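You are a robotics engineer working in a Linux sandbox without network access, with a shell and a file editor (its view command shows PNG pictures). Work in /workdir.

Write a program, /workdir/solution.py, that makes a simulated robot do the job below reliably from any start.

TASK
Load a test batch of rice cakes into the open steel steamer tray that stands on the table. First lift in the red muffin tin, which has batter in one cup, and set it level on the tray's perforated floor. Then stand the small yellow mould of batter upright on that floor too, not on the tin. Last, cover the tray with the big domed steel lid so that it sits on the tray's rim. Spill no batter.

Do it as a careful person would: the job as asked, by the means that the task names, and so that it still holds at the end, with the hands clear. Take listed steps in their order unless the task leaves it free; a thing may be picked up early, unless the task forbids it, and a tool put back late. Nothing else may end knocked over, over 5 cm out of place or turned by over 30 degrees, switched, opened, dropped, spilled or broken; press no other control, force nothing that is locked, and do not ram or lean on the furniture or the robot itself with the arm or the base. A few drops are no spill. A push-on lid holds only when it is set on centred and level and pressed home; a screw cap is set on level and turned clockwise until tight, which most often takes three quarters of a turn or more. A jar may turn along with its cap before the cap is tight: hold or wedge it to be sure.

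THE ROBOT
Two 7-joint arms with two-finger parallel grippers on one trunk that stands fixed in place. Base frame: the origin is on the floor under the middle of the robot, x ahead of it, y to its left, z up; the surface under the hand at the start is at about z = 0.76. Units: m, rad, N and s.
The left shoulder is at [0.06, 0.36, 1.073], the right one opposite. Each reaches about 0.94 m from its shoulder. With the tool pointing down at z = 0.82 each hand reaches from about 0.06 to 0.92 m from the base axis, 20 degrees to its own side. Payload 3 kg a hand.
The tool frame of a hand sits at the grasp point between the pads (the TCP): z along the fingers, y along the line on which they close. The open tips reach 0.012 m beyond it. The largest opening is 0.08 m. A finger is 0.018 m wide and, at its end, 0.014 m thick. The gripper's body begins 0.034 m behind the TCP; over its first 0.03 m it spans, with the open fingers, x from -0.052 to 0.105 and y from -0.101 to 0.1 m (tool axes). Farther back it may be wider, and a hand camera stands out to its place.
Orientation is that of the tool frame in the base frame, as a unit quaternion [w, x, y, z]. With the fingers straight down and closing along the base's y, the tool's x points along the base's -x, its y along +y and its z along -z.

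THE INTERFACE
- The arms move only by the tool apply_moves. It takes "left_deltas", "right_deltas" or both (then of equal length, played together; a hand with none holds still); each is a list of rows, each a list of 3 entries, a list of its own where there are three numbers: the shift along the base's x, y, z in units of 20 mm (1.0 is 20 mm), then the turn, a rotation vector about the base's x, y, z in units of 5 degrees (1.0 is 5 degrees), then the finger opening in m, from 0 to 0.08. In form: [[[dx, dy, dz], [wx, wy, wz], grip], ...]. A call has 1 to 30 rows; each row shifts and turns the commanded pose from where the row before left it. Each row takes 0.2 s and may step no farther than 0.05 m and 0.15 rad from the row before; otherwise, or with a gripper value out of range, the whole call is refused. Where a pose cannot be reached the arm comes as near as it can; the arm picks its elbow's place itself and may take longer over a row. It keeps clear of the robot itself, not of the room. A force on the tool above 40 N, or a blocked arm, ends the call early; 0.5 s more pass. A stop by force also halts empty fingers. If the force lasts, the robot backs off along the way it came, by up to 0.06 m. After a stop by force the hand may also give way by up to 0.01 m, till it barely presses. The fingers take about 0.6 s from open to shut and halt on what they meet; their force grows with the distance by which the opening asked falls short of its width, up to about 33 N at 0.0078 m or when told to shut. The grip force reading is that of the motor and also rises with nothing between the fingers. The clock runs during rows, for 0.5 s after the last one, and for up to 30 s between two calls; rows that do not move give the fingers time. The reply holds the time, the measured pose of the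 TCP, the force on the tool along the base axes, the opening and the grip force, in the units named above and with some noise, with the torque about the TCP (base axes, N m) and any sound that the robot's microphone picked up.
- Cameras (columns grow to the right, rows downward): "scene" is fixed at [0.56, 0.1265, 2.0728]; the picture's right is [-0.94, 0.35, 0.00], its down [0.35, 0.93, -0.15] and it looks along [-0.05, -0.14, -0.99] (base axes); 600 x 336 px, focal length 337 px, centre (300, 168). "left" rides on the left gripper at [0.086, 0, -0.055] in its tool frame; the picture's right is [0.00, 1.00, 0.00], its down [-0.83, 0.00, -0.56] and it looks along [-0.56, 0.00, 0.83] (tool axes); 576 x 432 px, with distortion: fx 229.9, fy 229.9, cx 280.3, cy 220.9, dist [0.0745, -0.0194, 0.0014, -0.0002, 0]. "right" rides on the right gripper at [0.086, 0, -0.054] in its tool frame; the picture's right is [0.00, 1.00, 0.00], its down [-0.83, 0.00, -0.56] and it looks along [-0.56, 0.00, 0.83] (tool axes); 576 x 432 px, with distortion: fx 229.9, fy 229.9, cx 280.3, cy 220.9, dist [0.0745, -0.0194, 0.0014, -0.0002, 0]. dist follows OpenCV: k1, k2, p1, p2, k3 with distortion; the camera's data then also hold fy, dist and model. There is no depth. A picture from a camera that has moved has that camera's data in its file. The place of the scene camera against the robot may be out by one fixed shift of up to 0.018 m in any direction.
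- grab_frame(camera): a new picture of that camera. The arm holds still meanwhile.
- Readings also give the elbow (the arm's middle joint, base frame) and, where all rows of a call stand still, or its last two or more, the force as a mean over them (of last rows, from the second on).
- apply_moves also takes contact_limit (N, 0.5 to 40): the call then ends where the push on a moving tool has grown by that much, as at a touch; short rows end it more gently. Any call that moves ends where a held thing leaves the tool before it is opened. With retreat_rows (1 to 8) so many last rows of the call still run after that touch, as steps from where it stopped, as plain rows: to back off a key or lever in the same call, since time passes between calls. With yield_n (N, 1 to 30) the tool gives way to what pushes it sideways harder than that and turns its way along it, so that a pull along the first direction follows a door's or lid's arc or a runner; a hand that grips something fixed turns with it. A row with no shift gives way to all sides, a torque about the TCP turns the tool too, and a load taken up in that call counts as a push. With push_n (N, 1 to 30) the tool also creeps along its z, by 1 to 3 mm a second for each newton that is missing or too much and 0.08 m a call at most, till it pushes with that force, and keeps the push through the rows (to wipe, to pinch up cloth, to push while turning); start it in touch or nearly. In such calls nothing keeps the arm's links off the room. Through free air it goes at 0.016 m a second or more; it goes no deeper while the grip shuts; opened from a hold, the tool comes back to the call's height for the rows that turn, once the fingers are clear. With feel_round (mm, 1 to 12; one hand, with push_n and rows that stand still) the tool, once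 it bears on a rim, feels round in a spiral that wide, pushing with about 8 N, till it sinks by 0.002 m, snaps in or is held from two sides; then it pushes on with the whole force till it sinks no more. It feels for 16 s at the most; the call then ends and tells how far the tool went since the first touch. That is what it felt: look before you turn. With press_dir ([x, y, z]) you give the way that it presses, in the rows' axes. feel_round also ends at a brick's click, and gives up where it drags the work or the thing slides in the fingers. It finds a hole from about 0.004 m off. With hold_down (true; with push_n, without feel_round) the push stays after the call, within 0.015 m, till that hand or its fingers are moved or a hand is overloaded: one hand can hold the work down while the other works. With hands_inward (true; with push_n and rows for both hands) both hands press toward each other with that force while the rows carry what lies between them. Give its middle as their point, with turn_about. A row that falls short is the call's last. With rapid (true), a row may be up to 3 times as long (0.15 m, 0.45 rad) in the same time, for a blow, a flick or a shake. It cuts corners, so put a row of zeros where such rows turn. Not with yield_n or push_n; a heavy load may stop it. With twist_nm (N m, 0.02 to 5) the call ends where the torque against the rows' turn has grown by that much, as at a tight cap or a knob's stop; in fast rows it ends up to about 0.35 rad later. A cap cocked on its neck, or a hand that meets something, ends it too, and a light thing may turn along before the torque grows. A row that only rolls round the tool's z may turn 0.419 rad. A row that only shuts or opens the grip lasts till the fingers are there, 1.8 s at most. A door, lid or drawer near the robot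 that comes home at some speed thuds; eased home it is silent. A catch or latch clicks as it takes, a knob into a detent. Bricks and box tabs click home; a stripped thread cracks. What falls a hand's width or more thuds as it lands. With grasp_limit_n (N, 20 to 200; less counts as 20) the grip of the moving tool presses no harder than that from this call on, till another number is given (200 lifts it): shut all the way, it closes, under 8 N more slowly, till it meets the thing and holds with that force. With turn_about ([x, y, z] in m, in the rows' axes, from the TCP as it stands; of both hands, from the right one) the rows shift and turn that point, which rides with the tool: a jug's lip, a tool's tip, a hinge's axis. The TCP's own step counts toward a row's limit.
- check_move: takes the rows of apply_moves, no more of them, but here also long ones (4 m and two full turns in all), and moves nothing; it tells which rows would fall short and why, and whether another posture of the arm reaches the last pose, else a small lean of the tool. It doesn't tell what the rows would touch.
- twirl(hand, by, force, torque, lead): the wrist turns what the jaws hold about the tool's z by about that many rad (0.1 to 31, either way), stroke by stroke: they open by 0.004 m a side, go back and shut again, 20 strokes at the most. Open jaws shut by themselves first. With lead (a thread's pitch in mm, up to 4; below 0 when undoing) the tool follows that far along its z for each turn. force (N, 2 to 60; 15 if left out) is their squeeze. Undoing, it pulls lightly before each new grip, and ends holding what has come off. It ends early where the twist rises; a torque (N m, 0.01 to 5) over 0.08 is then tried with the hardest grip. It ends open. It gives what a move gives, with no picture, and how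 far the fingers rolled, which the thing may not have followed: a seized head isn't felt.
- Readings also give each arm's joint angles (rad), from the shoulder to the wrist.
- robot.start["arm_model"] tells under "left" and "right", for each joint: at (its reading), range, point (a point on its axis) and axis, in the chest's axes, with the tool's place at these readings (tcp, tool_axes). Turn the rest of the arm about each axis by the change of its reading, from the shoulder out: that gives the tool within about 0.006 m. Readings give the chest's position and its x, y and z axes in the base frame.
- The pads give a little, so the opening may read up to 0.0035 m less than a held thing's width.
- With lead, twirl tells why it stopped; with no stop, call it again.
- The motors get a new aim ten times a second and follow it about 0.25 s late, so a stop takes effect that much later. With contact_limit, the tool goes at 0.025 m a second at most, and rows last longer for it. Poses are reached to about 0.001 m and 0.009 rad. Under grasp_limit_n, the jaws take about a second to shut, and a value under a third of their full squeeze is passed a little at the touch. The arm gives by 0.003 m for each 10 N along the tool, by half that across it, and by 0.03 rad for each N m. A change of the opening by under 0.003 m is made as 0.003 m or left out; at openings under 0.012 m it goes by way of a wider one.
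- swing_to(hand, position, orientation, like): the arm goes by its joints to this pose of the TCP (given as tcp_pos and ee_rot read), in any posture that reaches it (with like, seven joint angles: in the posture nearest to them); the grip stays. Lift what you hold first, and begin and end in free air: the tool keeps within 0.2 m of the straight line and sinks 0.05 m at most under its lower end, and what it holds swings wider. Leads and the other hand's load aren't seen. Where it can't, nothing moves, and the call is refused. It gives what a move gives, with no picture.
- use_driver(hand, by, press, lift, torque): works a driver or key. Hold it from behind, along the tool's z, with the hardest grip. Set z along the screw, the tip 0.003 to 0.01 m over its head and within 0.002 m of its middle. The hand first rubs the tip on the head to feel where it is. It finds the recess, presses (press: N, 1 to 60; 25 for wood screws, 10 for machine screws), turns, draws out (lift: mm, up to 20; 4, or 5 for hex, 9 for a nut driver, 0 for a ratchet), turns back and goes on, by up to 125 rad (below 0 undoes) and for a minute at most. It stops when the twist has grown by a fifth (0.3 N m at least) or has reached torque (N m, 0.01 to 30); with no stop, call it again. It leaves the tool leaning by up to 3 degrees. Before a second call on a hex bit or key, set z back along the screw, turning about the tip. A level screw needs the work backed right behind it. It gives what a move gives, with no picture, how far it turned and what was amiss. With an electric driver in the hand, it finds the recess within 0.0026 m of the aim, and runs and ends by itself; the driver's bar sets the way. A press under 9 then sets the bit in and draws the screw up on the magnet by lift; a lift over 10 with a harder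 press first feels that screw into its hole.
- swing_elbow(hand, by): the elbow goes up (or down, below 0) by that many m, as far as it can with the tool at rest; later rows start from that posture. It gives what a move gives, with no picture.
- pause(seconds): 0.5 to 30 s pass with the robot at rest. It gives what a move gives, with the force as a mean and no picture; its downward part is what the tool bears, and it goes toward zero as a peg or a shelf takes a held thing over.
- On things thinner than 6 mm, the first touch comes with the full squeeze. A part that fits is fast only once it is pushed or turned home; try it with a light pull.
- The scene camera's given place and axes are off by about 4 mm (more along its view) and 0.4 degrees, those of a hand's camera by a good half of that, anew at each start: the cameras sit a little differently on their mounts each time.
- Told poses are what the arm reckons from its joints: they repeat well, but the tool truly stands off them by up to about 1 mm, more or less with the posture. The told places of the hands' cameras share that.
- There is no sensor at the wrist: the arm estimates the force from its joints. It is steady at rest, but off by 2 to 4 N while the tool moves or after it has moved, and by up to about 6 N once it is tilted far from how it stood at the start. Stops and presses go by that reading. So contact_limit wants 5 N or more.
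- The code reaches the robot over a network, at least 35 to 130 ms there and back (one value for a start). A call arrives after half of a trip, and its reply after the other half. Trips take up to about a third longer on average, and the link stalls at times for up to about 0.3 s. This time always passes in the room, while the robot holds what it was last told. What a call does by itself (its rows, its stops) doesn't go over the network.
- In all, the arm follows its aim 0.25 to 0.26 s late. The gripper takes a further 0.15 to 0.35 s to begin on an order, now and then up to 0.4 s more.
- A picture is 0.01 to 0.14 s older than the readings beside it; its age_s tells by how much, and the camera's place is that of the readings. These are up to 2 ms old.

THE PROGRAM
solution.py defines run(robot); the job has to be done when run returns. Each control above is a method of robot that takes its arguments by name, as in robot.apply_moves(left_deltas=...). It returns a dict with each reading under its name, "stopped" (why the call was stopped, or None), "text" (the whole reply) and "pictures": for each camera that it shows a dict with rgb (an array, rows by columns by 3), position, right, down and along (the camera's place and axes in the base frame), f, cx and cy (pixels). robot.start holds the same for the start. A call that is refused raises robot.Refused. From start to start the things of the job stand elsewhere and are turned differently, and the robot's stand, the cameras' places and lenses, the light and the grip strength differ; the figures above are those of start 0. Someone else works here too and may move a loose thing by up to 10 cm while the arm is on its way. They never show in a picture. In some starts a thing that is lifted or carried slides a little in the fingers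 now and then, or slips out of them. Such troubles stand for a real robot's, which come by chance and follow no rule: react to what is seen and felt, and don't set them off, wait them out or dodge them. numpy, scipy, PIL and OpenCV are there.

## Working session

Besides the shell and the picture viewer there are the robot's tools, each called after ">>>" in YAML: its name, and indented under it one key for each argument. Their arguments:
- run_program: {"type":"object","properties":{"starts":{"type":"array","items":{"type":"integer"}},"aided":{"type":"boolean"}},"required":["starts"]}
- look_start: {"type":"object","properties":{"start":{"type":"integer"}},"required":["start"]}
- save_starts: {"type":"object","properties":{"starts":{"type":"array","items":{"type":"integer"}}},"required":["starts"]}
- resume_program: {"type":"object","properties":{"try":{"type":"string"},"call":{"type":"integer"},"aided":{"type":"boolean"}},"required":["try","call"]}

Start 0 reads:
clock: 0.0
left_tcp_pos: [0.6119, 0.2761, 1.1187]
left_ee_rot: [0.0, 0.0, 1.0, 0.0]
left_contact_force: [0.0, 0.0, 0.0]
left_wrist_torque: [0.0, 0.0, 0.0]
left_grip_width: 0.0799
left_finger_force: 0.1
left_joint angles: [0.072, 0.0, 0.079, 1.944, 0.0, 1.197, 0.15]
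left_elbow: [0.1421, 0.3481, 1.3892]
right_tcp_pos: [0.5169, -0.301, 1.1569]
right_ee_rot: [0.0, 0.0, 1.0, 0.0]
right_contact_force: [0.0, 0.0, 0.0]
right_wrist_torque: [0.0, 0.0, 0.0]
right_grip_width: 0.0799
right_finger_force: 0.1
right_joint angles: [0.037, -0.312, 0.082, 2.183, 0.026, 1.271, 0.106]
right_elbow: [0.0411, -0.3539, 1.399]
chest position: [-0.0001, -0.0, 1.0729]
chest axes: [[1.0, -0.0002, 0.0], [0.0002, 1.0, 0.0], [0.0, 0.0, 1.0]]
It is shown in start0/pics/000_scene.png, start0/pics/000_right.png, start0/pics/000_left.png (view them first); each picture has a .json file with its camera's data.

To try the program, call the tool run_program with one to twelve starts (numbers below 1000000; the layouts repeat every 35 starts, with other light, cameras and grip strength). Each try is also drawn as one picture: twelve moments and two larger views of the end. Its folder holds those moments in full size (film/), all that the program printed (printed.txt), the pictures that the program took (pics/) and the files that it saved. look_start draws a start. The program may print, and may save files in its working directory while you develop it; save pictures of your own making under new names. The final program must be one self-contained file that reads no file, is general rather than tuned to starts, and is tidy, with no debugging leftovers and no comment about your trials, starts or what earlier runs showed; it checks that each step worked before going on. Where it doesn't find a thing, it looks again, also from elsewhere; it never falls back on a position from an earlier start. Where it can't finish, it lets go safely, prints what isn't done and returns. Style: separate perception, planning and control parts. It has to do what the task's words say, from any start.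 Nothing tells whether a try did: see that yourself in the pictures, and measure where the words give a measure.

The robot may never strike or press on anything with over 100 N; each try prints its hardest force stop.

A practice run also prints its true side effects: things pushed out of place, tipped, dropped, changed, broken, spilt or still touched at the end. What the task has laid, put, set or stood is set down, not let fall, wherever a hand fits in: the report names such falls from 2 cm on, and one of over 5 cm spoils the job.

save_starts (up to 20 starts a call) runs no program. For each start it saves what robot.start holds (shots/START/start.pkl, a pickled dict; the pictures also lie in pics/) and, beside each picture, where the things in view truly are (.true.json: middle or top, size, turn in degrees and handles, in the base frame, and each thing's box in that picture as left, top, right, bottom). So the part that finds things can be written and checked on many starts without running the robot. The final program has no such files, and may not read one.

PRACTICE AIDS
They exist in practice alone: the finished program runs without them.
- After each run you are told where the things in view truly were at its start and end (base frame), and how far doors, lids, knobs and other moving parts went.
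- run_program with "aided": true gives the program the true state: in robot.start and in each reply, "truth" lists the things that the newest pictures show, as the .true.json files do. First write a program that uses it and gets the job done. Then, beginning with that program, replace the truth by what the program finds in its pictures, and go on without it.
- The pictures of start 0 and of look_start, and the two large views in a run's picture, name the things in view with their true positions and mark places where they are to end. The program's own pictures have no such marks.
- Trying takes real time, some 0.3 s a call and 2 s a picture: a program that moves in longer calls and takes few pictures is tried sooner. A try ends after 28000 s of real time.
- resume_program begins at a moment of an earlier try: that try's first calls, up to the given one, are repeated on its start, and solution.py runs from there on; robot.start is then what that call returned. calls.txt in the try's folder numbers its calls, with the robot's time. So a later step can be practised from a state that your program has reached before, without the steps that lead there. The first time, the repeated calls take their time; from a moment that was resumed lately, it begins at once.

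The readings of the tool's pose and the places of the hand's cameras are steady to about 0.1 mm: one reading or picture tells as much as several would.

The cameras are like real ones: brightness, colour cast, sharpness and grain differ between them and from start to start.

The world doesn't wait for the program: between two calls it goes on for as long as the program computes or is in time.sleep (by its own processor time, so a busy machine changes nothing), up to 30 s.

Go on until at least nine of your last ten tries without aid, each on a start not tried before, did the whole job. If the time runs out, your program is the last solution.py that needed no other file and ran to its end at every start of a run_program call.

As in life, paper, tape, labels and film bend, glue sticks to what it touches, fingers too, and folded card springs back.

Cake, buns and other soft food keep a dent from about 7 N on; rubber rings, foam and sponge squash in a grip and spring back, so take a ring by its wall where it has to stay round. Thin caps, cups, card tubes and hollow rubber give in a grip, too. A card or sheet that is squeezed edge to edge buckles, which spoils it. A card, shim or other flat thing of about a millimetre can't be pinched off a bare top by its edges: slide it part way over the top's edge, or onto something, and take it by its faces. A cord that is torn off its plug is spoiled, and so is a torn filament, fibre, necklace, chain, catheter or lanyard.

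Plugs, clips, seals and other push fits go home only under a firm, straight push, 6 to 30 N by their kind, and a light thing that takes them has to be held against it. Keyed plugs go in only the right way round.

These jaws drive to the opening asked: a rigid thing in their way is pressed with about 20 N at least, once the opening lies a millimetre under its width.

```bash
cd /workdir; ls -laR . | head -50; cat start0/pics/*.json; nproc; free -g; python3 -c "import cv2, scipy, numpy; print(cv2.__version__, scipy.__version__, numpy.__version__)"; pip list 2>/dev/null
```

```text
.:
total 16
drwxr-xr-x  4 agent agent 4096 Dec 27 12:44 .
drwxr-xr-x 22 root  root  4096 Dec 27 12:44 ..
drwxr-xr-x  2 agent agent 4096 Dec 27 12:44 pics
drwxr-xr-x  3 agent agent 4096 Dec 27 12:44 start0

./pics:
total 8
drwxr-xr-x 2 agent agent 4096 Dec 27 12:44 .
drwxr-xr-x 4 agent agent 4096 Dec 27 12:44 ..

./start0:
total 12
drwxr-xr-x 3 agent agent 4096 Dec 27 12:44 .
drwxr-xr-x 4 agent agent 4096 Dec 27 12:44 ..
drwxr-xr-x 2 agent agent 4096 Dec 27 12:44 pics

./start0/pics:
total 1052
drwxr-xr-x 2 agent agent   4096 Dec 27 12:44 .
drwxr-xr-x 3 agent agent   4096 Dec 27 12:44 ..
-rw-r--r-- 1 agent agent    273 Jan  1  1970 000_left.json
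-rw-r--r-- 1 agent agent 342042 Jan  1  1970 000_left.png
-rw-r--r-- 1 agent agent    276 Jan  1  1970 000_right.json
-rw-r--r-- 1 agent agent 358823 Jan  1  1970 000_right.png
-rw-r--r-- 1 agent agent    196 Jan  1  1970 000_scene.json
-rw-r--r-- 1 agent agent 348357 Jan  1  1970 000_scene.png
{"position": [0.5262, 0.2764, 1.173], "right": [0.0002, 1.0, 0.0003], "down": [0.8268, -0.0004, 0.5625], "along": [0.5625, 0.0002, -0.8268], "f": 229.9, "cx": 280.3, "cy": 220.9, "fy": 229.9, "dist": [0.0745, -0.0194, 0.0014, -0.0002, 0], "model": "radial", "age_s": 0.052}{"position": [0.4314, -0.3005, 1.2105], "right": [-0.0002, 1.0, 0.0006], "down": [0.8268, -0.0002, 0.5624], "along": [0.5624, 0.0006, -0.8268], "f": 229.9, "cx": 280.3, "cy": 220.9, "fy": 229.9, "dist": [0.0745, -0.0194, 0.0014, -0.0002, 0], "model": "radial", "age_s": 0.028}{"position": [0.56, 0.1265, 2.0728], "right": [-0.9355, 0.3534, 0.0], "down": [0.3494, 0.9251, -0.1487], "along": [-0.0526, -0.1391, -0.9889], "f": 336.7, "cx": 300.0, "cy": 168.0, "age_s": 0.041}2
               total        used        free      shared  buff/cache   available
Mem:               3           0           3           0           0           3
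Swap:              0           0           0
4.12.0 1.16.1 2.3.5
```

View /workdir/start0/pics/000_scene.png

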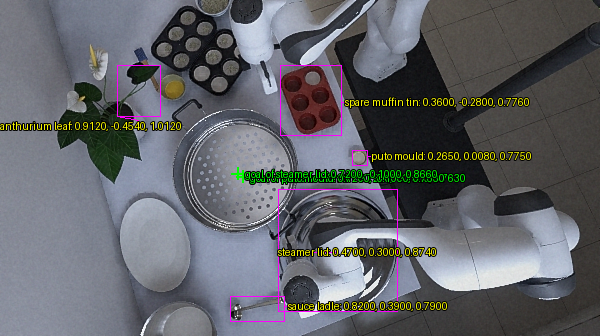

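View /workdir/start0/pics/000_left.png

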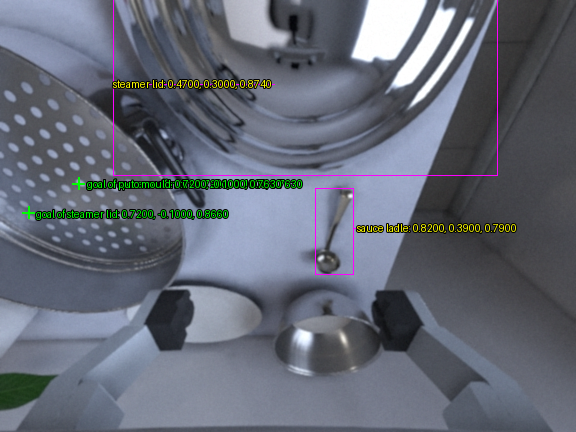

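View /workdir/start0/pics/000_right.png

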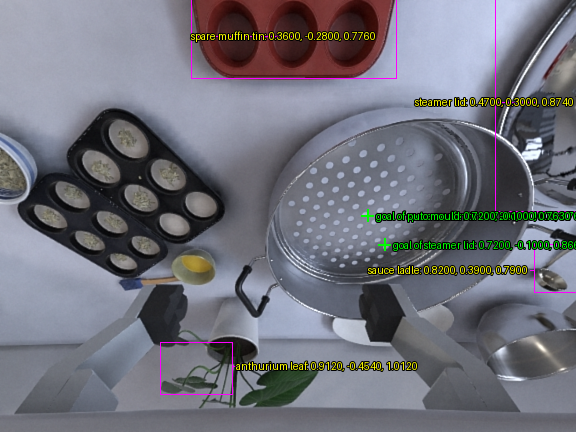

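>>> save_starts:
  starts: [0,1,2,3,4,5,6,7,8,9,10,11,12,13,14,15,16,17,18,19]

```text
shots/0: start.pkl, pics/000_scene.true.json, pics/000_right.true.json, pics/000_left.true.json
shots/1: start.pkl, pics/000_scene.true.json, pics/000_right.true.json, pics/000_left.true.json
shots/2: start.pkl, pics/000_scene.true.json, pics/000_right.true.json, pics/000_left.true.json
shots/3: start.pkl, pics/000_scene.true.json, pics/000_right.true.json, pics/000_left.true.json
shots/4: start.pkl, pics/000_scene.true.json, pics/000_right.true.json, pics/000_left.true.json
shots/5: start.pkl, pics/000_scene.true.json, pics/000_right.true.json, pics/000_left.true.json
shots/6: start.pkl, pics/000_scene.true.json, pics/000_right.true.json, pics/000_left.true.json
shots/7: start.pkl, pics/000_scene.true.json, pics/000_right.true.json, pics/000_left.true.json
shots/8: start.pkl, pics/000_scene.true.json, pics/000_right.true.json, pics/000_left.true.json
shots/9: start.pkl, pics/000_scene.true.json, pics/000_right.true.json, pics/000_left.true.json
shots/10: start.pkl, pics/000_scene.true.json, pics/000_right.true.json, pics/000_left.true.json
shots/11: start.pkl, pics/000_scene.true.json, pics/000_right.true.json, pics/000_left.true.json
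shots/12: start.pkl, pics/000_scene.true.json, pics/000_right.true.json, pics/000_left.true.json
shots/13: start.pkl, pics/000_scene.true.json, pics/000_right.true.json, pics/000_left.true.json
shots/14: start.pkl, pics/000_scene.true.json, pics/000_right.true.json, pics/000_left.true.json
shots/15: start.pkl, pics/000_scene.true.json, pics/000_right.true.json, pics/000_left.true.json
shots/16: start.pkl, pics/000_scene.true.json, pics/000_right.true.json, pics/000_left.true.json
shots/17: start.pkl, pics/000_scene.true.json, pics/000_right.true.json, pics/000_left.true.json
shots/18: start.pkl, pics/000_scene.true.json, pics/000_right.true.json, pics/000_left.true.json
shots/19: start.pkl, pics/000_scene.true.json, pics/000_right.true.json, pics/000_left.true.json
```

```bash
cd /workdir; ls -R shots/0; cat shots/0/pics/*.true.json; python3 -c "
import pickle
d=pickle.load(open('shots/0/start.pkl','rb'))
for k,v in d.items():
    if k=='pictures':
        for c,p in v.items(): print(c,{a:(b if a!='rgb' else b.shape) for a,b in p.items()})
    else: print(k,':',v)
"
```

```text
shots/0:
pics
start.pkl

shots/0/pics:
000_left.json
000_left.png
000_left.true.json
000_right.json
000_right.png
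000_right.true.json
000_scene.json
000_scene.png
000_scene.true.json
{"time_s": 0.0, "things": [{"name": "spare muffin tin", "centre": [0.36, -0.28, 0.776], "size": [0.186, 0.268, 0.032], "yaw": 0.0, "tilt": 0, "foot_top_z": [0.76, 0.792]}, {"name": "upper steamer tray", "top": [0.72, -0.1, 0.763], "size": [0.38, 0.28], "yaw": -70.0}, {"name": "puto mould", "centre": [0.265, 0.008, 0.775], "size": [0.058, 0.055, 0.03], "yaw": -127.0, "tilt": 0, "foot_top_z": [0.76, 0.79]}, {"name": "steamer lid", "centre": [0.47, 0.3, 0.874], "size": [0.452, 0.452, 0.227], "yaw": -90.0, "tilt": 0, "foot_top_z": [0.76, 0.987], "handles": [[0.47, 0.3, 0.978]], "box": [113, -4, 497, 175]}, {"name": "rim of the upper steamer tray", "top": [0.72, -0.1, 0.866], "size": [0.437, 0.437], "yaw": -78.0}, {"name": "sauce ladle", "centre": [0.82, 0.39, 0.79], "size": [0.201, 0.056, 0.059], "yaw": -6.0, "tilt": 0, "foot_top_z": [0.76, 0.819], "handles": [[0.782, 0.395, 0.779]], "box": [315, 188, 353, 274]}, {"name": "anthurium leaf", "centre": [0.912, -0.454, 1.012], "moves": "turns", "axis": [0.21, -0.98, 0.0], "pivot": [1.048, -0.429, 0.875], "now": 0.1, "shut_open": [-25.0, 35.0]}]}{"time_s": 0.0, "things": [{"name": "spare muffin tin", "centre": [0.36, -0.28, 0.776], "size": [0.186, 0.268, 0.032], "yaw": 0.0, "tilt": 0, "foot_top_z": [0.76, 0.792], "box": [191, -2, 396, 78]}, {"name": "upper steamer tray", "top": [0.72, -0.1, 0.763], "size": [0.38, 0.28], "yaw": -70.0}, {"name": "puto mould", "centre": [0.265, 0.008, 0.775], "size": [0.058, 0.055, 0.03], "yaw": -127.0, "tilt": 0, "foot_top_z": [0.76, 0.79]}, {"name": "steamer lid", "centre": [0.47, 0.3, 0.874], "size": [0.452, 0.452, 0.227], "yaw": -90.0, "tilt": 0, "foot_top_z": [0.76, 0.987], "handles": [[0.47, 0.3, 0.978]], "box": [495, -4, 579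, 211]}, {"name": "rim of the upper steamer tray", "top": [0.72, -0.1, 0.866], "size": [0.437, 0.437], "yaw": -78.0}, {"name": "sauce ladle", "centre": [0.82, 0.39, 0.79], "size": [0.201, 0.056, 0.059], "yaw": -6.0, "tilt": 0, "foot_top_z": [0.76, 0.819], "handles": [[0.782, 0.395, 0.779]], "box": [534, 244, 580, 292]}, {"name": "anthurium leaf", "centre": [0.912, -0.454, 1.012], "moves": "turns", "axis": [0.21, -0.98, 0.0], "pivot": [1.048, -0.429, 0.875], "now": 0.1, "shut_open": [-25.0, 35.0], "box": [160, 342, 232, 394]}]}{"time_s": 0.0, "things": [{"name": "spare muffin tin", "centre": [0.36, -0.28, 0.776], "size": [0.186, 0.268, 0.032], "yaw": 0.0, "tilt": 0, "foot_top_z": [0.76, 0.792], "box": [280, 65, 341, 135]}, {"name": "upper steamer tray", "top": [0.72, -0.1, 0.763], "size": [0.38, 0.28], "yaw": -70.0}, {"name": "puto mould", "centre": [0.265, 0.008, 0.775], "size": [0.058, 0.055, 0.03], "yaw": -127.0, "tilt": 0, "foot_top_z": [0.76, 0.79], "box": [352, 150, 367, 165]}, {"name": "steamer lid", "centre": [0.47, 0.3, 0.874], "size": [0.452, 0.452, 0.227], "yaw": -90.0, "tilt": 0, "foot_top_z": [0.76, 0.987], "handles": [[0.47, 0.3, 0.978]], "box": [278, 189, 397, 311]}, {"name": "rim of the upper steamer tray", "top": [0.72, -0.1, 0.866], "size": [0.437, 0.437], "yaw": -78.0}, {"name": "sauce ladle", "centre": [0.82, 0.39, 0.79], "size": [0.201, 0.056, 0.059], "yaw": -6.0, "tilt": 0, "foot_top_z": [0.76, 0.819], "handles": [[0.782, 0.395, 0.779]], "box": [230, 296, 284, 321]}, {"name": "anthurium leaf", "centre": [0.912, -0.454, 1.012], "moves": "turns", "axis": [0.21, -0.98, 0.0], "pivot": [1.048, -0.429, 0.875], "now": 0.1, "shut_open": [-25.0, 35.0], "box": [117, 65, 160, 116]}]}stopped : None
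text : clock: 0.0
left_tcp_pos: [0.6119, 0.2761, 1.1187]
left_ee_rot: [0.0, 0.0, 1.0, 0.0]
left_contact_force: [0.0, 0.0, 0.0]
left_wrist_torque: [0.0, 0.0, 0.0]
left_grip_width: 0.0799
left_finger_force: 0.1
left_joint angles: [0.072, 0.0, 0.079, 1.944, 0.0, 1.197, 0.15]
left_elbow: [0.1421, 0.3481, 1.3892]
right_tcp_pos: [0.5169, -0.301, 1.1569]
right_ee_rot: [0.0, 0.0, 1.0, 0.0]
right_contact_force: [0.0, 0.0, 0.0]
right_wrist_torque: [0.0, 0.0, 0.0]
right_grip_width: 0.0799
right_finger_force: 0.1
right_joint angles: [0.037, -0.312, 0.082, 2.183, 0.026, 1.271, 0.106]
right_elbow: [0.0411, -0.3539, 1.399]
chest position: [-0.0001, -0.0, 1.0729]
chest axes: [[1.0, -0.0002, 0.0], [0.0002, 1.0, 0.0], [0.0, 0.0, 1.0]]
clock : 0.0
left_tcp_pos : [0.6119, 0.2761, 1.1187]
left_ee_rot : [0.0, 0.0, 1.0, 0.0]
left_contact_force : [0.0, 0.0, 0.0]
left_wrist_torque : [0.0, 0.0, 0.0]
left_grip_width : 0.0799
left_finger_force : 0.1
left_joint angles : [0.072, 0.0, 0.079, 1.944, 0.0, 1.197, 0.15]
left_elbow : [0.1421, 0.3481, 1.3892]
right_tcp_pos : [0.5169, -0.301, 1.1569]
right_ee_rot : [0.0, 0.0, 1.0, 0.0]
right_contact_force : [0.0, 0.0, 0.0]
right_wrist_torque : [0.0, 0.0, 0.0]
right_grip_width : 0.0799
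right_finger_force : 0.1
right_joint angles : [0.037, -0.312, 0.082, 2.183, 0.026, 1.271, 0.106]
right_elbow : [0.0411, -0.3539, 1.399]
chest position : [-0.0001, -0.0, 1.0729]
chest axes : [[1.0, -0.0002, 0.0], [0.0002, 1.0, 0.0], [0.0, 0.0, 1.0]]
scene {'position': array([0.56  , 0.1265, 2.0728]), 'right': array([-0.9355,  0.3534,  0.    ]), 'down': array([ 0.3494,  0.9251, -0.1487]), 'along': array([-0.0526, -0.1391, -0.9889]), 'f': 336.7, 'cx': 300.0, 'cy': 168.0, 'age_s': 0.041, 'rgb': (336, 600, 3)}
right {'position': array([ 0.4314, -0.3005,  1.2105]), 'right': array([-2.e-04,  1.e+00,  6.e-04]), 'down': array([ 8.268e-01, -2.000e-04,  5.624e-01]), 'along': array([ 5.624e-01,  6.000e-04, -8.268e-01]), 'f': 229.9, 'cx': 280.3, 'cy': 220.9, 'fy': 229.9, 'dist': array([ 0.0745, -0.0194,  0.0014, -0.0002,  0.    ]), 'model': 'radial', 'age_s': 0.028, 'rgb': (432, 576, 3)}
left {'position': array([0.5262, 0.2764, 1.173 ]), 'right': array([2.e-04, 1.e+00, 3.e-04]), 'down': array([ 8.268e-01, -4.000e-04,  5.625e-01]), 'along': array([ 5.625e-01,  2.000e-04, -8.268e-01]), 'f': 229.9, 'cx': 280.3, 'cy': 220.9, 'fy': 229.9, 'dist': array([ 0.0745, -0.0194,  0.0014, -0.0002,  0.    ]), 'model': 'radial', 'age_s': 0.052, 'rgb': (432, 576, 3)}
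arm_model : {'left': {'at': [0.07138, 0.00017, 0.07924, 1.94377, 0.0, 1.19747, 0.15045], 'range': [[-2.86234, 2.86234], [-1.72788, 1.72788], [-2.86234, 2.86234], [0.10472, 3.03687], [-2.86234, 2.86234], [-0.57596, 3.12414], [-3.64774, 2.07694]], 'point': [[0.06, 0.36, 0.0], [0.06, 0.36, 0.0], [0.0601, 0.36, 0.316], [0.1416, 0.3476, 0.316], [0.5249, 0.2895, 0.2528], [0.5249, 0.2895, 0.2528], [0.6119, 0.2763, 0.1458]], 'axis': [[0.0, 0.0, -1.0], [0.0713, 0.9975, 0.0], [-0.0002, 0.0, -1.0], [0.15, 0.9887, 0.0], [-0.9206, 0.1397, 0.3646], [0.1501, 0.9887, 0.0], [-0.0001, 0.0, 1.0]], 'slides': [False, False, False, False, False, False, False], 'tcp': [0.6119, 0.2763, 0.0458], 'tool_axes': [[-1.0, 0.0001, -0.0001], [0.0001, 1.0, 0.0], [0.0001, 0.0, -1.0]]}, 'right': {'at': [0.03683, -0.31241, 0.08151, 2.18323, 0.02653, 1.27025, 0.10629], 'range': [[-2.86234, 2.86234], [-1.72788, 1.72788], [-2.86234, 2.86234], [0.10472, 3.03687], [-2.86234, 2.86234], [-0.57596, 3.12414], [-3.64774, 2.07694]], 'point': [[0.06, -0.36, 0.0], [0.06, -0.36, 0.0], [-0.0371, -0.3636, 0.3007], [0.0409, -0.354, 0.326], [0.4296, -0.3101, 0.291], [0.4296, -0.3101, 0.291], [0.5171, -0.3008, 0.184]], 'axis': [[0.0, 0.0, 1.0], [-0.0369, 0.9993, 0.0], [-0.3072, -0.0113, 0.9516], [-0.1142, 0.9931, -0.0251], [0.9497, 0.1018, -0.2963], [-0.1065, 0.9943, 0.0002], [-0.0002, 0.0002, -1.0]], 'slides': [False, False, False, False, False, False, False], 'tcp': [0.5171, -0.3007, 0.084], 'tool_axes': [[-1.0, -0.0004, 0.0002], [-0.0004, 1.0, 0.0002], [-0.0002, 0.0002, -1.0]]}}
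```

>>> save_starts:
  starts: [20,21,22,23,24,25,26,27,28,29,30,31,32,33,34]

```text
shots/20: start.pkl, pics/000_scene.true.json, pics/000_right.true.json, pics/000_left.true.json
shots/21: start.pkl, pics/000_scene.true.json, pics/000_right.true.json, pics/000_left.true.json
shots/22: start.pkl, pics/000_scene.true.json, pics/000_right.true.json, pics/000_left.true.json
shots/23: start.pkl, pics/000_scene.true.json, pics/000_right.true.json, pics/000_left.true.json
shots/24: start.pkl, pics/000_scene.true.json, pics/000_right.true.json, pics/000_left.true.json
shots/25: start.pkl, pics/000_scene.true.json, pics/000_right.true.json, pics/000_left.true.json
shots/26: start.pkl, pics/000_scene.true.json, pics/000_right.true.json, pics/000_left.true.json
shots/27: start.pkl, pics/000_scene.true.json, pics/000_right.true.json, pics/000_left.true.json
shots/28: start.pkl, pics/000_scene.true.json, pics/000_right.true.json, pics/000_left.true.json
shots/29: start.pkl, pics/000_scene.true.json, pics/000_right.true.json, pics/000_left.true.json
shots/30: start.pkl, pics/000_scene.true.json, pics/000_right.true.json, pics/000_left.true.json
shots/31: start.pkl, pics/000_scene.true.json, pics/000_right.true.json, pics/000_left.true.json
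shots/32: start.pkl, pics/000_scene.true.json, pics/000_right.true.json, pics/000_left.true.json
shots/33: start.pkl, pics/000_scene.true.json, pics/000_right.true.json, pics/000_left.true.json
shots/34: start.pkl, pics/000_scene.true.json, pics/000_right.true.json, pics/000_left.true.json
```

```bash
cd /workdir; cat > summ.py <<'E'
import pickle, json, sys, numpy as np, glob
for s in sorted(int(p.split('/')[1]) for p in glob.glob('shots/*')):
    d=pickle.load(open(f'shots/{s}/start.pkl','rb'))
    T={}
    for c in ['scene','left','right']:
        for t in json.load(open(f'shots/{s}/pics/000_{c}.true.json'))['things']: T[t['name']]=t
    def f(n):
        t=T.get(n)
        if not t: return '-'
        return f"{t.get('centre',t.get('top'))} {t['yaw']:.0f}"
    print(s,'tin',f('spare muffin tin'),'| mould',f('puto mould'),'| lid',f('steamer lid'),'| tray',f('upper steamer tray'),f('rim of the upper steamer tray'))
print()
for s in sorted(int(p.split('/')[1]) for p in glob.glob('shots/*')):
    d=pickle.load(open(f'shots/{s}/start.pkl','rb'))
    T={}
    for c in ['scene','left','right']:
        for t in json.load(open(f'shots/{s}/pics/000_{c}.true.json'))['things']: T[t['name']]=t
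    print(s,[T[n]['size'] for n in ['spare muffin tin','puto mould','steamer lid','upper steamer tray','rim of the upper steamer tray'] if n in T], d['left_tcp_pos'],d['right_tcp_pos'],d['chest position'],d['pictures']['scene']['position'],d['pictures']['scene']['f'], len(T))
E
python3 summ.py
```

```text
0 tin [0.36, -0.28, 0.776] 0 | mould [0.265, 0.008, 0.775] -127 | lid [0.47, 0.3, 0.874] -90 | tray [0.72, -0.1, 0.763] -70 [0.72, -0.1, 0.866] -78
1 tin [0.36, -0.28, 0.776] 0 | mould [0.346, -0.05, 0.775] 160 | lid [0.47, 0.3, 0.874] -90 | tray [0.72, -0.1, 0.85] -70 [0.72, -0.1, 0.866] -78
2 tin [0.41, -0.33, 0.776] 0 | mould [0.364, -0.047, 0.775] -80 | lid [0.52, 0.25, 0.874] -90 | tray [0.77, -0.15, 0.763] -70 [0.77, -0.15, 0.866] -78
3 tin [0.36, -0.28, 0.776] 0 | mould [0.321, -0.06, 0.775] 157 | lid [0.47, 0.3, 0.874] -90 | tray [0.72, -0.1, 0.763] -70 [0.72, -0.1, 0.866] -78
4 tin [0.36, -0.28, 0.776] 0 | mould [0.31, -0.009, 0.775] 143 | lid [0.47, 0.3, 0.874] -90 | tray [0.72, -0.1, 0.763] -70 [0.72, -0.1, 0.866] -78
5 tin [0.36, -0.33, 0.776] 0 | mould [0.271, -0.101, 0.775] -1 | lid [0.47, 0.25, 0.874] -90 | tray [0.72, -0.15, 0.85] -70 [0.72, -0.15, 0.866] -78
6 tin [0.36, -0.33, 0.776] 0 | mould [0.295, -0.142, 0.775] -97 | lid [0.47, 0.25, 0.874] -90 | tray [0.72, -0.15, 0.85] -70 [0.72, -0.15, 0.866] -78
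7 tin [0.41, -0.23, 0.776] 0 | mould [0.316, 0.007, 0.775] -15 | lid [0.52, 0.35, 0.874] -90 | tray [0.77, -0.05, 0.85] -70 [0.77, -0.05, 0.866] -78
8 tin [0.36, -0.28, 0.776] 0 | mould [0.319, -0.051, 0.775] -148 | lid [0.47, 0.3, 0.874] -90 | tray [0.72, -0.1, 0.85] -70 [0.72, -0.1, 0.866] -78
9 tin [0.36, -0.28, 0.776] 0 | mould [0.343, -0.001, 0.775] -8 | lid [0.47, 0.3, 0.874] -90 | tray [0.72, -0.1, 0.763] -70 [0.72, -0.1, 0.866] -78
10 tin [0.36, -0.28, 0.776] 0 | mould [0.317, -0.009, 0.775] 6 | lid [0.47, 0.3, 0.874] -90 | tray [0.72, -0.1, 0.763] -70 [0.72, -0.1, 0.866] -78
11 tin [0.36, -0.28, 0.776] 0 | mould [0.319, -0.077, 0.775] -110 | lid [0.47, 0.3, 0.874] -90 | tray [0.72, -0.1, 0.85] -70 [0.72, -0.1, 0.866] -78
12 tin [0.36, -0.33, 0.776] 0 | mould [0.31, -0.064, 0.775] -71 | lid [0.47, 0.25, 0.874] -90 | tray [0.72, -0.15, 0.763] -70 [0.72, -0.15, 0.866] -78
13 tin [0.36, -0.28, 0.776] 0 | mould [0.351, -0.068, 0.775] -92 | lid [0.47, 0.3, 0.874] -90 | tray [0.72, -0.1, 0.85] -70 [0.72, -0.1, 0.866] -78
14 tin [0.36, -0.23, 0.776] 0 | mould [0.314, 0.066, 0.775] -171 | lid [0.47, 0.35, 0.874] -90 | tray [0.72, -0.05, 0.85] -70 [0.72, -0.05, 0.866] -78
15 tin [0.36, -0.28, 0.776] 0 | mould [0.349, -0.095, 0.775] 84 | lid [0.47, 0.3, 0.874] -90 | tray [0.72, -0.1, 0.85] -70 [0.72, -0.1, 0.866] -78
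16 tin [0.36, -0.23, 0.776] 0 | mould [0.254, 0.074, 0.775] -161 | lid [0.47, 0.35, 0.874] -90 | tray [0.72, -0.05, 0.85] -70 [0.72, -0.05, 0.866] -78
17 tin [0.36, -0.23, 0.776] 0 | mould [0.33, 0.071, 0.775] -109 | lid [0.47, 0.35, 0.874] -90 | tray [0.72, -0.05, 0.763] -70 [0.72, -0.05, 0.866] -78
18 tin [0.36, -0.28, 0.776] 0 | mould [0.338, -0.073, 0.775] 87 | lid [0.47, 0.3, 0.874] -90 | tray [0.72, -0.1, 0.763] -70 [0.72, -0.1, 0.866] -78
19 tin [0.41, -0.23, 0.776] 0 | mould [0.38, 0.007, 0.775] 61 | lid [0.52, 0.35, 0.874] -90 | tray [0.77, -0.05, 0.763] -70 [0.77, -0.05, 0.866] -78
20 tin [0.41, -0.33, 0.776] 0 | mould [0.299, -0.023, 0.775] -5 | lid [0.52, 0.25, 0.874] -90 | tray [0.77, -0.15, 0.85] -70 [0.77, -0.15, 0.866] -78
21 tin [0.36, -0.28, 0.776] 0 | mould [0.259, 0.007, 0.775] -86 | lid [0.47, 0.3, 0.874] -90 | tray [0.72, -0.1, 0.763] -70 [0.72, -0.1, 0.866] -78
22 tin [0.36, -0.28, 0.776] 0 | mould [0.316, -0.035, 0.775] 176 | lid [0.47, 0.3, 0.874] -90 | tray [0.72, -0.1, 0.85] -70 [0.72, -0.1, 0.866] -78
23 tin [0.41, -0.23, 0.776] 0 | mould [0.302, -0.014, 0.775] -82 | lid [0.52, 0.35, 0.874] -90 | tray [0.77, -0.05, 0.763] -70 [0.77, -0.05, 0.866] -78
24 tin [0.46, -0.28, 0.776] 0 | mould [0.419, -0.032, 0.775] -135 | lid [0.57, 0.3, 0.874] -90 | tray [0.82, -0.1, 0.763] -70 [0.82, -0.1, 0.866] -78
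25 tin [0.36, -0.28, 0.776] 0 | mould [0.298, -0.072, 0.775] 149 | lid [0.47, 0.3, 0.874] -90 | tray [0.72, -0.1, 0.85] -70 [0.72, -0.1, 0.866] -78
26 tin [0.36, -0.28, 0.776] 0 | mould [0.283, -0.082, 0.775] -47 | lid [0.47, 0.3, 0.874] -90 | tray [0.72, -0.1, 0.763] -70 [0.72, -0.1, 0.866] -78
27 tin [0.36, -0.38, 0.776] 0 | mould [0.32, -0.196, 0.775] -93 | lid [0.47, 0.2, 0.874] -90 | tray [0.72, -0.2, 0.763] -70 [0.72, -0.2, 0.866] -78
28 tin [0.41, -0.23, 0.776] 0 | mould [0.341, 0.019, 0.775] -92 | lid [0.52, 0.35, 0.874] -90 | tray [0.77, -0.05, 0.85] -70 [0.77, -0.05, 0.866] -78
29 tin [0.36, -0.23, 0.776] 0 | mould [0.304, 0.047, 0.775] 2 | lid [0.47, 0.35, 0.874] -90 | tray [0.72, -0.05, 0.85] -70 [0.72, -0.05, 0.866] -78
30 tin [0.41, -0.23, 0.776] 0 | mould [0.317, 0.021, 0.775] 155 | lid [0.52, 0.35, 0.874] -90 | tray [0.77, -0.05, 0.763] -70 [0.77, -0.05, 0.866] -78
31 tin [0.36, -0.28, 0.776] 0 | mould [0.255, -0.071, 0.775] -43 | lid [0.47, 0.3, 0.874] -90 | tray [0.72, -0.1, 0.763] -70 [0.72, -0.1, 0.866] -78
32 tin [0.36, -0.23, 0.776] 0 | mould [0.258, 0.041, 0.775] 125 | lid [0.47, 0.35, 0.874] -90 | tray [0.72, -0.05, 0.85] -70 [0.72, -0.05, 0.866] -78
33 tin [0.36, -0.23, 0.776] 0 | mould [0.308, -0.01, 0.775] 131 | lid [0.47, 0.35, 0.874] -90 | tray [0.72, -0.05, 0.763] -70 [0.72, -0.05, 0.866] -78
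34 tin [0.41, -0.23, 0.776] 0 | mould [0.365, -0.045, 0.775] 68 | lid [0.52, 0.35, 0.874] -90 | tray [0.77, -0.05, 0.763] -70 [0.77, -0.05, 0.866] -78

0 [[0.186, 0.268, 0.032], [0.058, 0.055, 0.03], [0.452, 0.452, 0.227], [0.38, 0.28], [0.437, 0.437]] [0.6119, 0.2761, 1.1187] [0.5169, -0.301, 1.1569] [-0.0001, -0.0, 1.0729] [0.56   0.1265 2.0728] 336.7 7
1 [[0.186, 0.268, 0.032], [0.058, 0.055, 0.03], [0.452, 0.452, 0.227], [0.579, 0.453, 0.18], [0.437, 0.437]] [0.4943, 0.1566, 1.2136] [0.624, -0.2569, 1.1602] [-0.0001, -0.0001, 1.0729] [0.3576 0.1479 2.0276] 314.2 7
2 [[0.186, 0.268, 0.032], [0.058, 0.055, 0.03], [0.452, 0.452, 0.227], [0.38, 0.28], [0.437, 0.437]] [0.6554, 0.2257, 1.1643] [0.5917, -0.3722, 1.2113] [-0.0001, 0.0, 1.073] [0.4659 0.0744 2.0505] 331.8 6
3 [[0.186, 0.268, 0.032], [0.058, 0.055, 0.03], [0.452, 0.452, 0.227], [0.38, 0.28], [0.437, 0.437]] [0.5203, 0.1983, 1.1369] [0.5103, -0.3207, 1.2176] [-0.0, 0.0002, 1.0729] [ 0.8964 -0.0561  1.983 ] 287.7 5
4 [[0.186, 0.268, 0.032], [0.058, 0.055, 0.03], [0.452, 0.452, 0.227], [0.38, 0.28], [0.437, 0.437]] [0.5998, 0.182, 1.2135] [0.4545, -0.2471, 1.1425] [-0.0, -0.0002, 1.0729] [0.87   0.1624 1.9954] 392.5 5
5 [[0.186, 0.268, 0.032], [0.058, 0.055, 0.03], [0.452, 0.452, 0.227], [0.579, 0.453, 0.18], [0.437, 0.437]] [0.641, 0.1552, 1.1267] [0.4738, -0.2518, 1.1427] [-0.0001, 0.0, 1.0728] [0.4746 0.2946 2.0336] 337.7 6
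6 [[0.186, 0.268, 0.032], [0.058, 0.055, 0.03], [0.452, 0.452, 0.227], [0.579, 0.453, 0.18], [0.437, 0.437]] [0.5065, 0.0912, 1.1879] [0.4677, -0.26, 1.1171] [0.0, -0.0, 1.073] [0.9236 0.0989 1.9784] 375.9 5
7 [[0.186, 0.268, 0.032], [0.058, 0.055, 0.03], [0.452, 0.452, 0.227], [0.579, 0.453, 0.18], [0.437, 0.437]] [0.5348, 0.2327, 1.1949] [0.5737, -0.2459, 1.1169] [0.0, -0.0001, 1.073] [0.728  0.2151 2.0561] 457.1 7
8 [[0.186, 0.268, 0.032], [0.058, 0.055, 0.03], [0.452, 0.452, 0.227], [0.579, 0.453, 0.18], [0.437, 0.437]] [0.5777, 0.1441, 1.1236] [0.5299, -0.245, 1.1141] [-0.0, 0.0001, 1.073] [0.7075 0.1601 2.0361] 441.1 6
9 [[0.186, 0.268, 0.032], [0.058, 0.055, 0.03], [0.452, 0.452, 0.227], [0.38, 0.28], [0.437, 0.437]] [0.531, 0.1847, 1.1569] [0.5821, -0.2701, 1.2141] [-0.0, 0.0001, 1.073] [ 0.5114 -0.2008  2.0163] 374.3 6
10 [[0.186, 0.268, 0.032], [0.058, 0.055, 0.03], [0.452, 0.452, 0.227], [0.38, 0.28], [0.437, 0.437]] [0.5864, 0.2337, 1.1309] [0.5558, -0.3371, 1.2136] [0.0001, 0.0001, 1.0729] [ 0.1235 -0.0711  1.9714] 406.6 6
11 [[0.186, 0.268, 0.032], [0.058, 0.055, 0.03], [0.452, 0.452, 0.227], [0.579, 0.453, 0.18], [0.437, 0.437]] [0.5683, 0.1327, 1.2166] [0.5228, -0.3093, 1.1108] [-0.0, 0.0, 1.073] [0.3664 0.1567 2.0402] 281.7 7
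12 [[0.186, 0.268, 0.032], [0.058, 0.055, 0.03], [0.452, 0.452, 0.227], [0.38, 0.28], [0.437, 0.437]] [0.5499, 0.1836, 1.2108] [0.4755, -0.2532, 1.1855] [0.0001, -0.0001, 1.073] [0.5808 0.0783 2.0553] 394.7 5
13 [[0.186, 0.268, 0.032], [0.058, 0.055, 0.03], [0.452, 0.452, 0.227], [0.579, 0.453, 0.18], [0.437, 0.437]] [0.6471, 0.1655, 1.2028] [0.5908, -0.309, 1.1836] [-0.0001, 0.0001, 1.0729] [0.4393 0.0082 2.0396] 289.3 7
14 [[0.186, 0.268, 0.032], [0.058, 0.055, 0.03], [0.452, 0.452, 0.227], [0.579, 0.453, 0.18], [0.437, 0.437]] [0.5896, 0.3084, 1.1951] [0.5485, -0.1588, 1.1467] [-0.0001, 0.0, 1.0731] [0.2818 0.1514 2.031 ] 322.6 5
15 [[0.186, 0.268, 0.032], [0.058, 0.055, 0.03], [0.452, 0.452, 0.227], [0.579, 0.453, 0.18], [0.437, 0.437]] [0.6217, 0.1938, 1.1127] [0.58, -0.3379, 1.1454] [0.0001, 0.0, 1.0731] [ 0.4763 -0.1419  2.0253] 389.9 9
16 [[0.186, 0.268, 0.032], [0.058, 0.055, 0.03], [0.452, 0.452, 0.227], [0.579, 0.453, 0.18], [0.437, 0.437]] [0.4909, 0.283, 1.1403] [0.5587, -0.1577, 1.1341] [0.0, 0.0001, 1.073] [0.7471 0.1796 2.0481] 382.1 6
17 [[0.186, 0.268, 0.032], [0.058, 0.055, 0.03], [0.452, 0.452, 0.227], [0.38, 0.28], [0.437, 0.437]] [0.5182, 0.2945, 1.2187] [0.5905, -0.2782, 1.1841] [0.0, 0.0001, 1.0731] [0.8146 0.0891 2.014 ] 312.1 7
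18 [[0.186, 0.268, 0.032], [0.058, 0.055, 0.03], [0.452, 0.452, 0.227], [0.38, 0.28], [0.437, 0.437]] [0.5192, 0.1673, 1.1187] [0.5095, -0.3384, 1.178] [-0.0001, 0.0, 1.073] [1.0931 0.1406 2.2812] 461.6 5
19 [[0.186, 0.268, 0.032], [0.058, 0.055, 0.03], [0.452, 0.452, 0.227], [0.38, 0.28], [0.437, 0.437]] [0.4825, 0.2628, 1.1448] [0.5497, -0.203, 1.2081] [-0.0002, -0.0001, 1.073] [0.6655 0.2575 2.039 ] 374.6 5
20 [[0.186, 0.268, 0.032], [0.058, 0.055, 0.03], [0.452, 0.452, 0.227], [0.579, 0.453, 0.18], [0.437, 0.437]] [0.6181, 0.1482, 1.1952] [0.6098, -0.3099, 1.1721] [0.0002, -0.0001, 1.0731] [0.2895 0.0085 2.0528] 306.6 6
21 [[0.186, 0.268, 0.032], [0.058, 0.055, 0.03], [0.452, 0.452, 0.227], [0.38, 0.28], [0.437, 0.437]] [0.5466, 0.1417, 1.1633] [0.4878, -0.3024, 1.2064] [0.0, -0.0001, 1.073] [ 0.6611 -0.0379  2.0621] 278.5 5
22 [[0.186, 0.268, 0.032], [0.058, 0.055, 0.03], [0.452, 0.452, 0.227], [0.579, 0.453, 0.18], [0.437, 0.437]] [0.5369, 0.2141, 1.1339] [0.5326, -0.2153, 1.1786] [-0.0002, 0.0001, 1.0728] [0.8195 0.3605 1.9695] 457.9 5
23 [[0.186, 0.268, 0.032], [0.058, 0.055, 0.03], [0.452, 0.452, 0.227], [0.38, 0.28], [0.437, 0.437]] [0.5277, 0.1975, 1.2188] [0.6169, -0.3238, 1.172] [0.0, -0.0, 1.073] [0.703  0.3033 2.0515] 405.7 8
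24 [[0.186, 0.268, 0.032], [0.058, 0.055, 0.03], [0.452, 0.452, 0.227], [0.38, 0.28], [0.437, 0.437]] [0.5197, 0.1509, 1.1251] [0.4709, -0.2663, 1.1152] [0.0002, 0.0, 1.073] [0.9244 0.0891 2.0133] 342.1 5
25 [[0.186, 0.268, 0.032], [0.058, 0.055, 0.03], [0.452, 0.452, 0.227], [0.579, 0.453, 0.18], [0.437, 0.437]] [0.6477, 0.1741, 1.1642] [0.5553, -0.3589, 1.1207] [-0.0001, -0.0001, 1.0729] [ 0.3963 -0.0514  2.0528] 288.8 8
26 [[0.186, 0.268, 0.032], [0.058, 0.055, 0.03], [0.452, 0.452, 0.227], [0.38, 0.28], [0.437, 0.437]] [0.6019, 0.2003, 1.1724] [0.5164, -0.3413, 1.2032] [-0.0001, 0.0, 1.0731] [0.0879 0.0256 1.9845] 346.3 5
27 [[0.186, 0.268, 0.032], [0.058, 0.055, 0.03], [0.452, 0.452, 0.227], [0.38, 0.28], [0.437, 0.437]] [0.4855, 0.0061, 1.161] [0.4463, -0.4245, 1.1176] [-0.0, -0.0001, 1.073] [ 0.6794 -0.0327  2.0425] 301.8 5
28 [[0.186, 0.268, 0.032], [0.058, 0.055, 0.03], [0.452, 0.452, 0.227], [0.579, 0.453, 0.18], [0.437, 0.437]] [0.496, 0.2493, 1.136] [0.6396, -0.2408, 1.1299] [0.0001, 0.0001, 1.0728] [0.7954 0.3025 2.0229] 461.4 8
29 [[0.186, 0.268, 0.032], [0.058, 0.055, 0.03], [0.452, 0.452, 0.227], [0.579, 0.453, 0.18], [0.437, 0.437]] [0.5545, 0.2579, 1.1404] [0.5723, -0.2159, 1.1919] [0.0002, -0.0, 1.0731] [0.6328 0.1621 2.0551] 405.6 6
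30 [[0.186, 0.268, 0.032], [0.058, 0.055, 0.03], [0.452, 0.452, 0.227], [0.38, 0.28], [0.437, 0.437]] [0.5473, 0.2005, 1.2129] [0.6016, -0.2818, 1.1876] [0.0, -0.0, 1.073] [ 0.425  -0.0235  2.0616] 277.7 6
31 [[0.186, 0.268, 0.032], [0.058, 0.055, 0.03], [0.452, 0.452, 0.227], [0.38, 0.28], [0.437, 0.437]] [0.6416, 0.2092, 1.1971] [0.4911, -0.3013, 1.2006] [0.0002, -0.0001, 1.0729] [ 0.7209 -0.038   2.0521] 273.8 5
32 [[0.186, 0.268, 0.032], [0.058, 0.055, 0.03], [0.452, 0.452, 0.227], [0.579, 0.453, 0.18], [0.437, 0.437]] [0.6233, 0.2498, 1.1795] [0.4969, -0.154, 1.1511] [0.0001, 0.0001, 1.073] [ 0.3767 -0.1927  2.0312] 461.6 5
33 [[0.186, 0.268, 0.032], [0.058, 0.055, 0.03], [0.452, 0.452, 0.227], [0.38, 0.28], [0.437, 0.437]] [0.5762, 0.1939, 1.1582] [0.4956, -0.1694, 1.1836] [0.0001, -0.0, 1.0731] [0.86   0.288  1.9887] 452.5 5
34 [[0.186, 0.268, 0.032], [0.058, 0.055, 0.03], [0.452, 0.452, 0.227], [0.38, 0.28], [0.437, 0.437]] [0.5026, 0.261, 1.1732] [0.4976, -0.1946, 1.1795] [0.0001, -0.0002, 1.0731] [0.7247 0.3143 2.0271] 421.6 5
```

```bash
cd /workdir; cat > mont.py <<'E'
import pickle, numpy as np, cv2, sys
def load(s): return pickle.load(open(f'shots/{s}/start.pkl','rb'))
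def montage(ims, cols, name):
    h=max(i.shape[0] for i in ims); w=max(i.shape[1] for i in ims)
    rows=(len(ims)+cols-1)//cols
    M=np.zeros((rows*h,cols*w,3),np.uint8)
    for k,i in enumerate(ims):
        M[k//cols*h:k//cols*h+i.shape[0],k%cols*w:k%cols*w+i.shape[1]]=i
    cv2.imwrite(name,M[...,::-1])
if __name__=='__main__':
    for n,rg in enumerate([range(0,12),range(12,24),range(24,35)]):
        ims=[]
        for s in rg:
            im=load(s)['pictures']['scene']['rgb'].copy()
            cv2.putText(im,str(s),(5,20),0,0.7,(255,255,0),2)
            ims.append(im)
        montage(ims,3,f'pics/m_scene{n}.png')
E
python3 mont.py; python3 - <<'E'
import json,glob
names={}
for p in glob.glob('/workdir/shots/*/pics/*.true.json'):
    for t in json.load(open(p))['things']: names.setdefault(t['name'],t)
for n,t in names.items(): print(t)
E
```

```text
{'name': 'spare muffin tin', 'centre': [0.36, -0.28, 0.776], 'size': [0.186, 0.268, 0.032], 'yaw': 0.0, 'tilt': 0, 'foot_top_z': [0.76, 0.792], 'box': [211, 106, 271, 146]}
{'name': 'upper steamer tray', 'top': [0.72, -0.1, 0.763], 'size': [0.38, 0.28], 'yaw': -70.0}
{'name': 'puto mould', 'centre': [0.321, -0.06, 0.775], 'size': [0.058, 0.055, 0.03], 'yaw': 157.0, 'tilt': 0, 'foot_top_z': [0.76, 0.79], 'box': [283, 110, 296, 122]}
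{'name': 'steamer lid', 'centre': [0.47, 0.3, 0.874], 'size': [0.452, 0.452, 0.227], 'yaw': -90.0, 'tilt': 0, 'foot_top_z': [0.76, 0.987], 'handles': [[0.47, 0.3, 0.978]], 'box': [321, 97, 422, 193]}
{'name': 'rim of the upper steamer tray', 'top': [0.72, -0.1, 0.866], 'size': [0.437, 0.437], 'yaw': -78.0}
{'name': 'anthurium leaf', 'centre': [0.962, -0.404, 1.012], 'moves': 'turns', 'axis': [0.21, -0.98, 0.0], 'pivot': [1.098, -0.379, 0.875], 'now': 0.1, 'shut_open': [-25.0, 35.0], 'box': [63, 99, 108, 164]}
{'name': 'anthurium flower', 'centre': [1.026, -0.457, 1.108], 'moves': 'turns', 'axis': [0.68, -0.73, 0.0], 'pivot': [1.103, -0.387, 0.875], 'now': 0.0, 'shut_open': [-25.0, 35.0], 'box': [23, 84, 59, 165]}
{'name': 'part-topped muffin tin', 'centre': [0.69, -0.502, 0.776], 'size': [0.186, 0.268, 0.032], 'yaw': 127.0, 'tilt': 0, 'foot_top_z': [0.76, 0.792], 'box': [142, 56, 215, 130]}
{'name': 'sauce ladle', 'centre': [0.82, 0.34, 0.79], 'size': [0.201, 0.056, 0.059], 'yaw': -6.0, 'tilt': 0, 'foot_top_z': [0.76, 0.819], 'handles': [[0.782, 0.345, 0.779]], 'box': [184, 271, 242, 292]}
```

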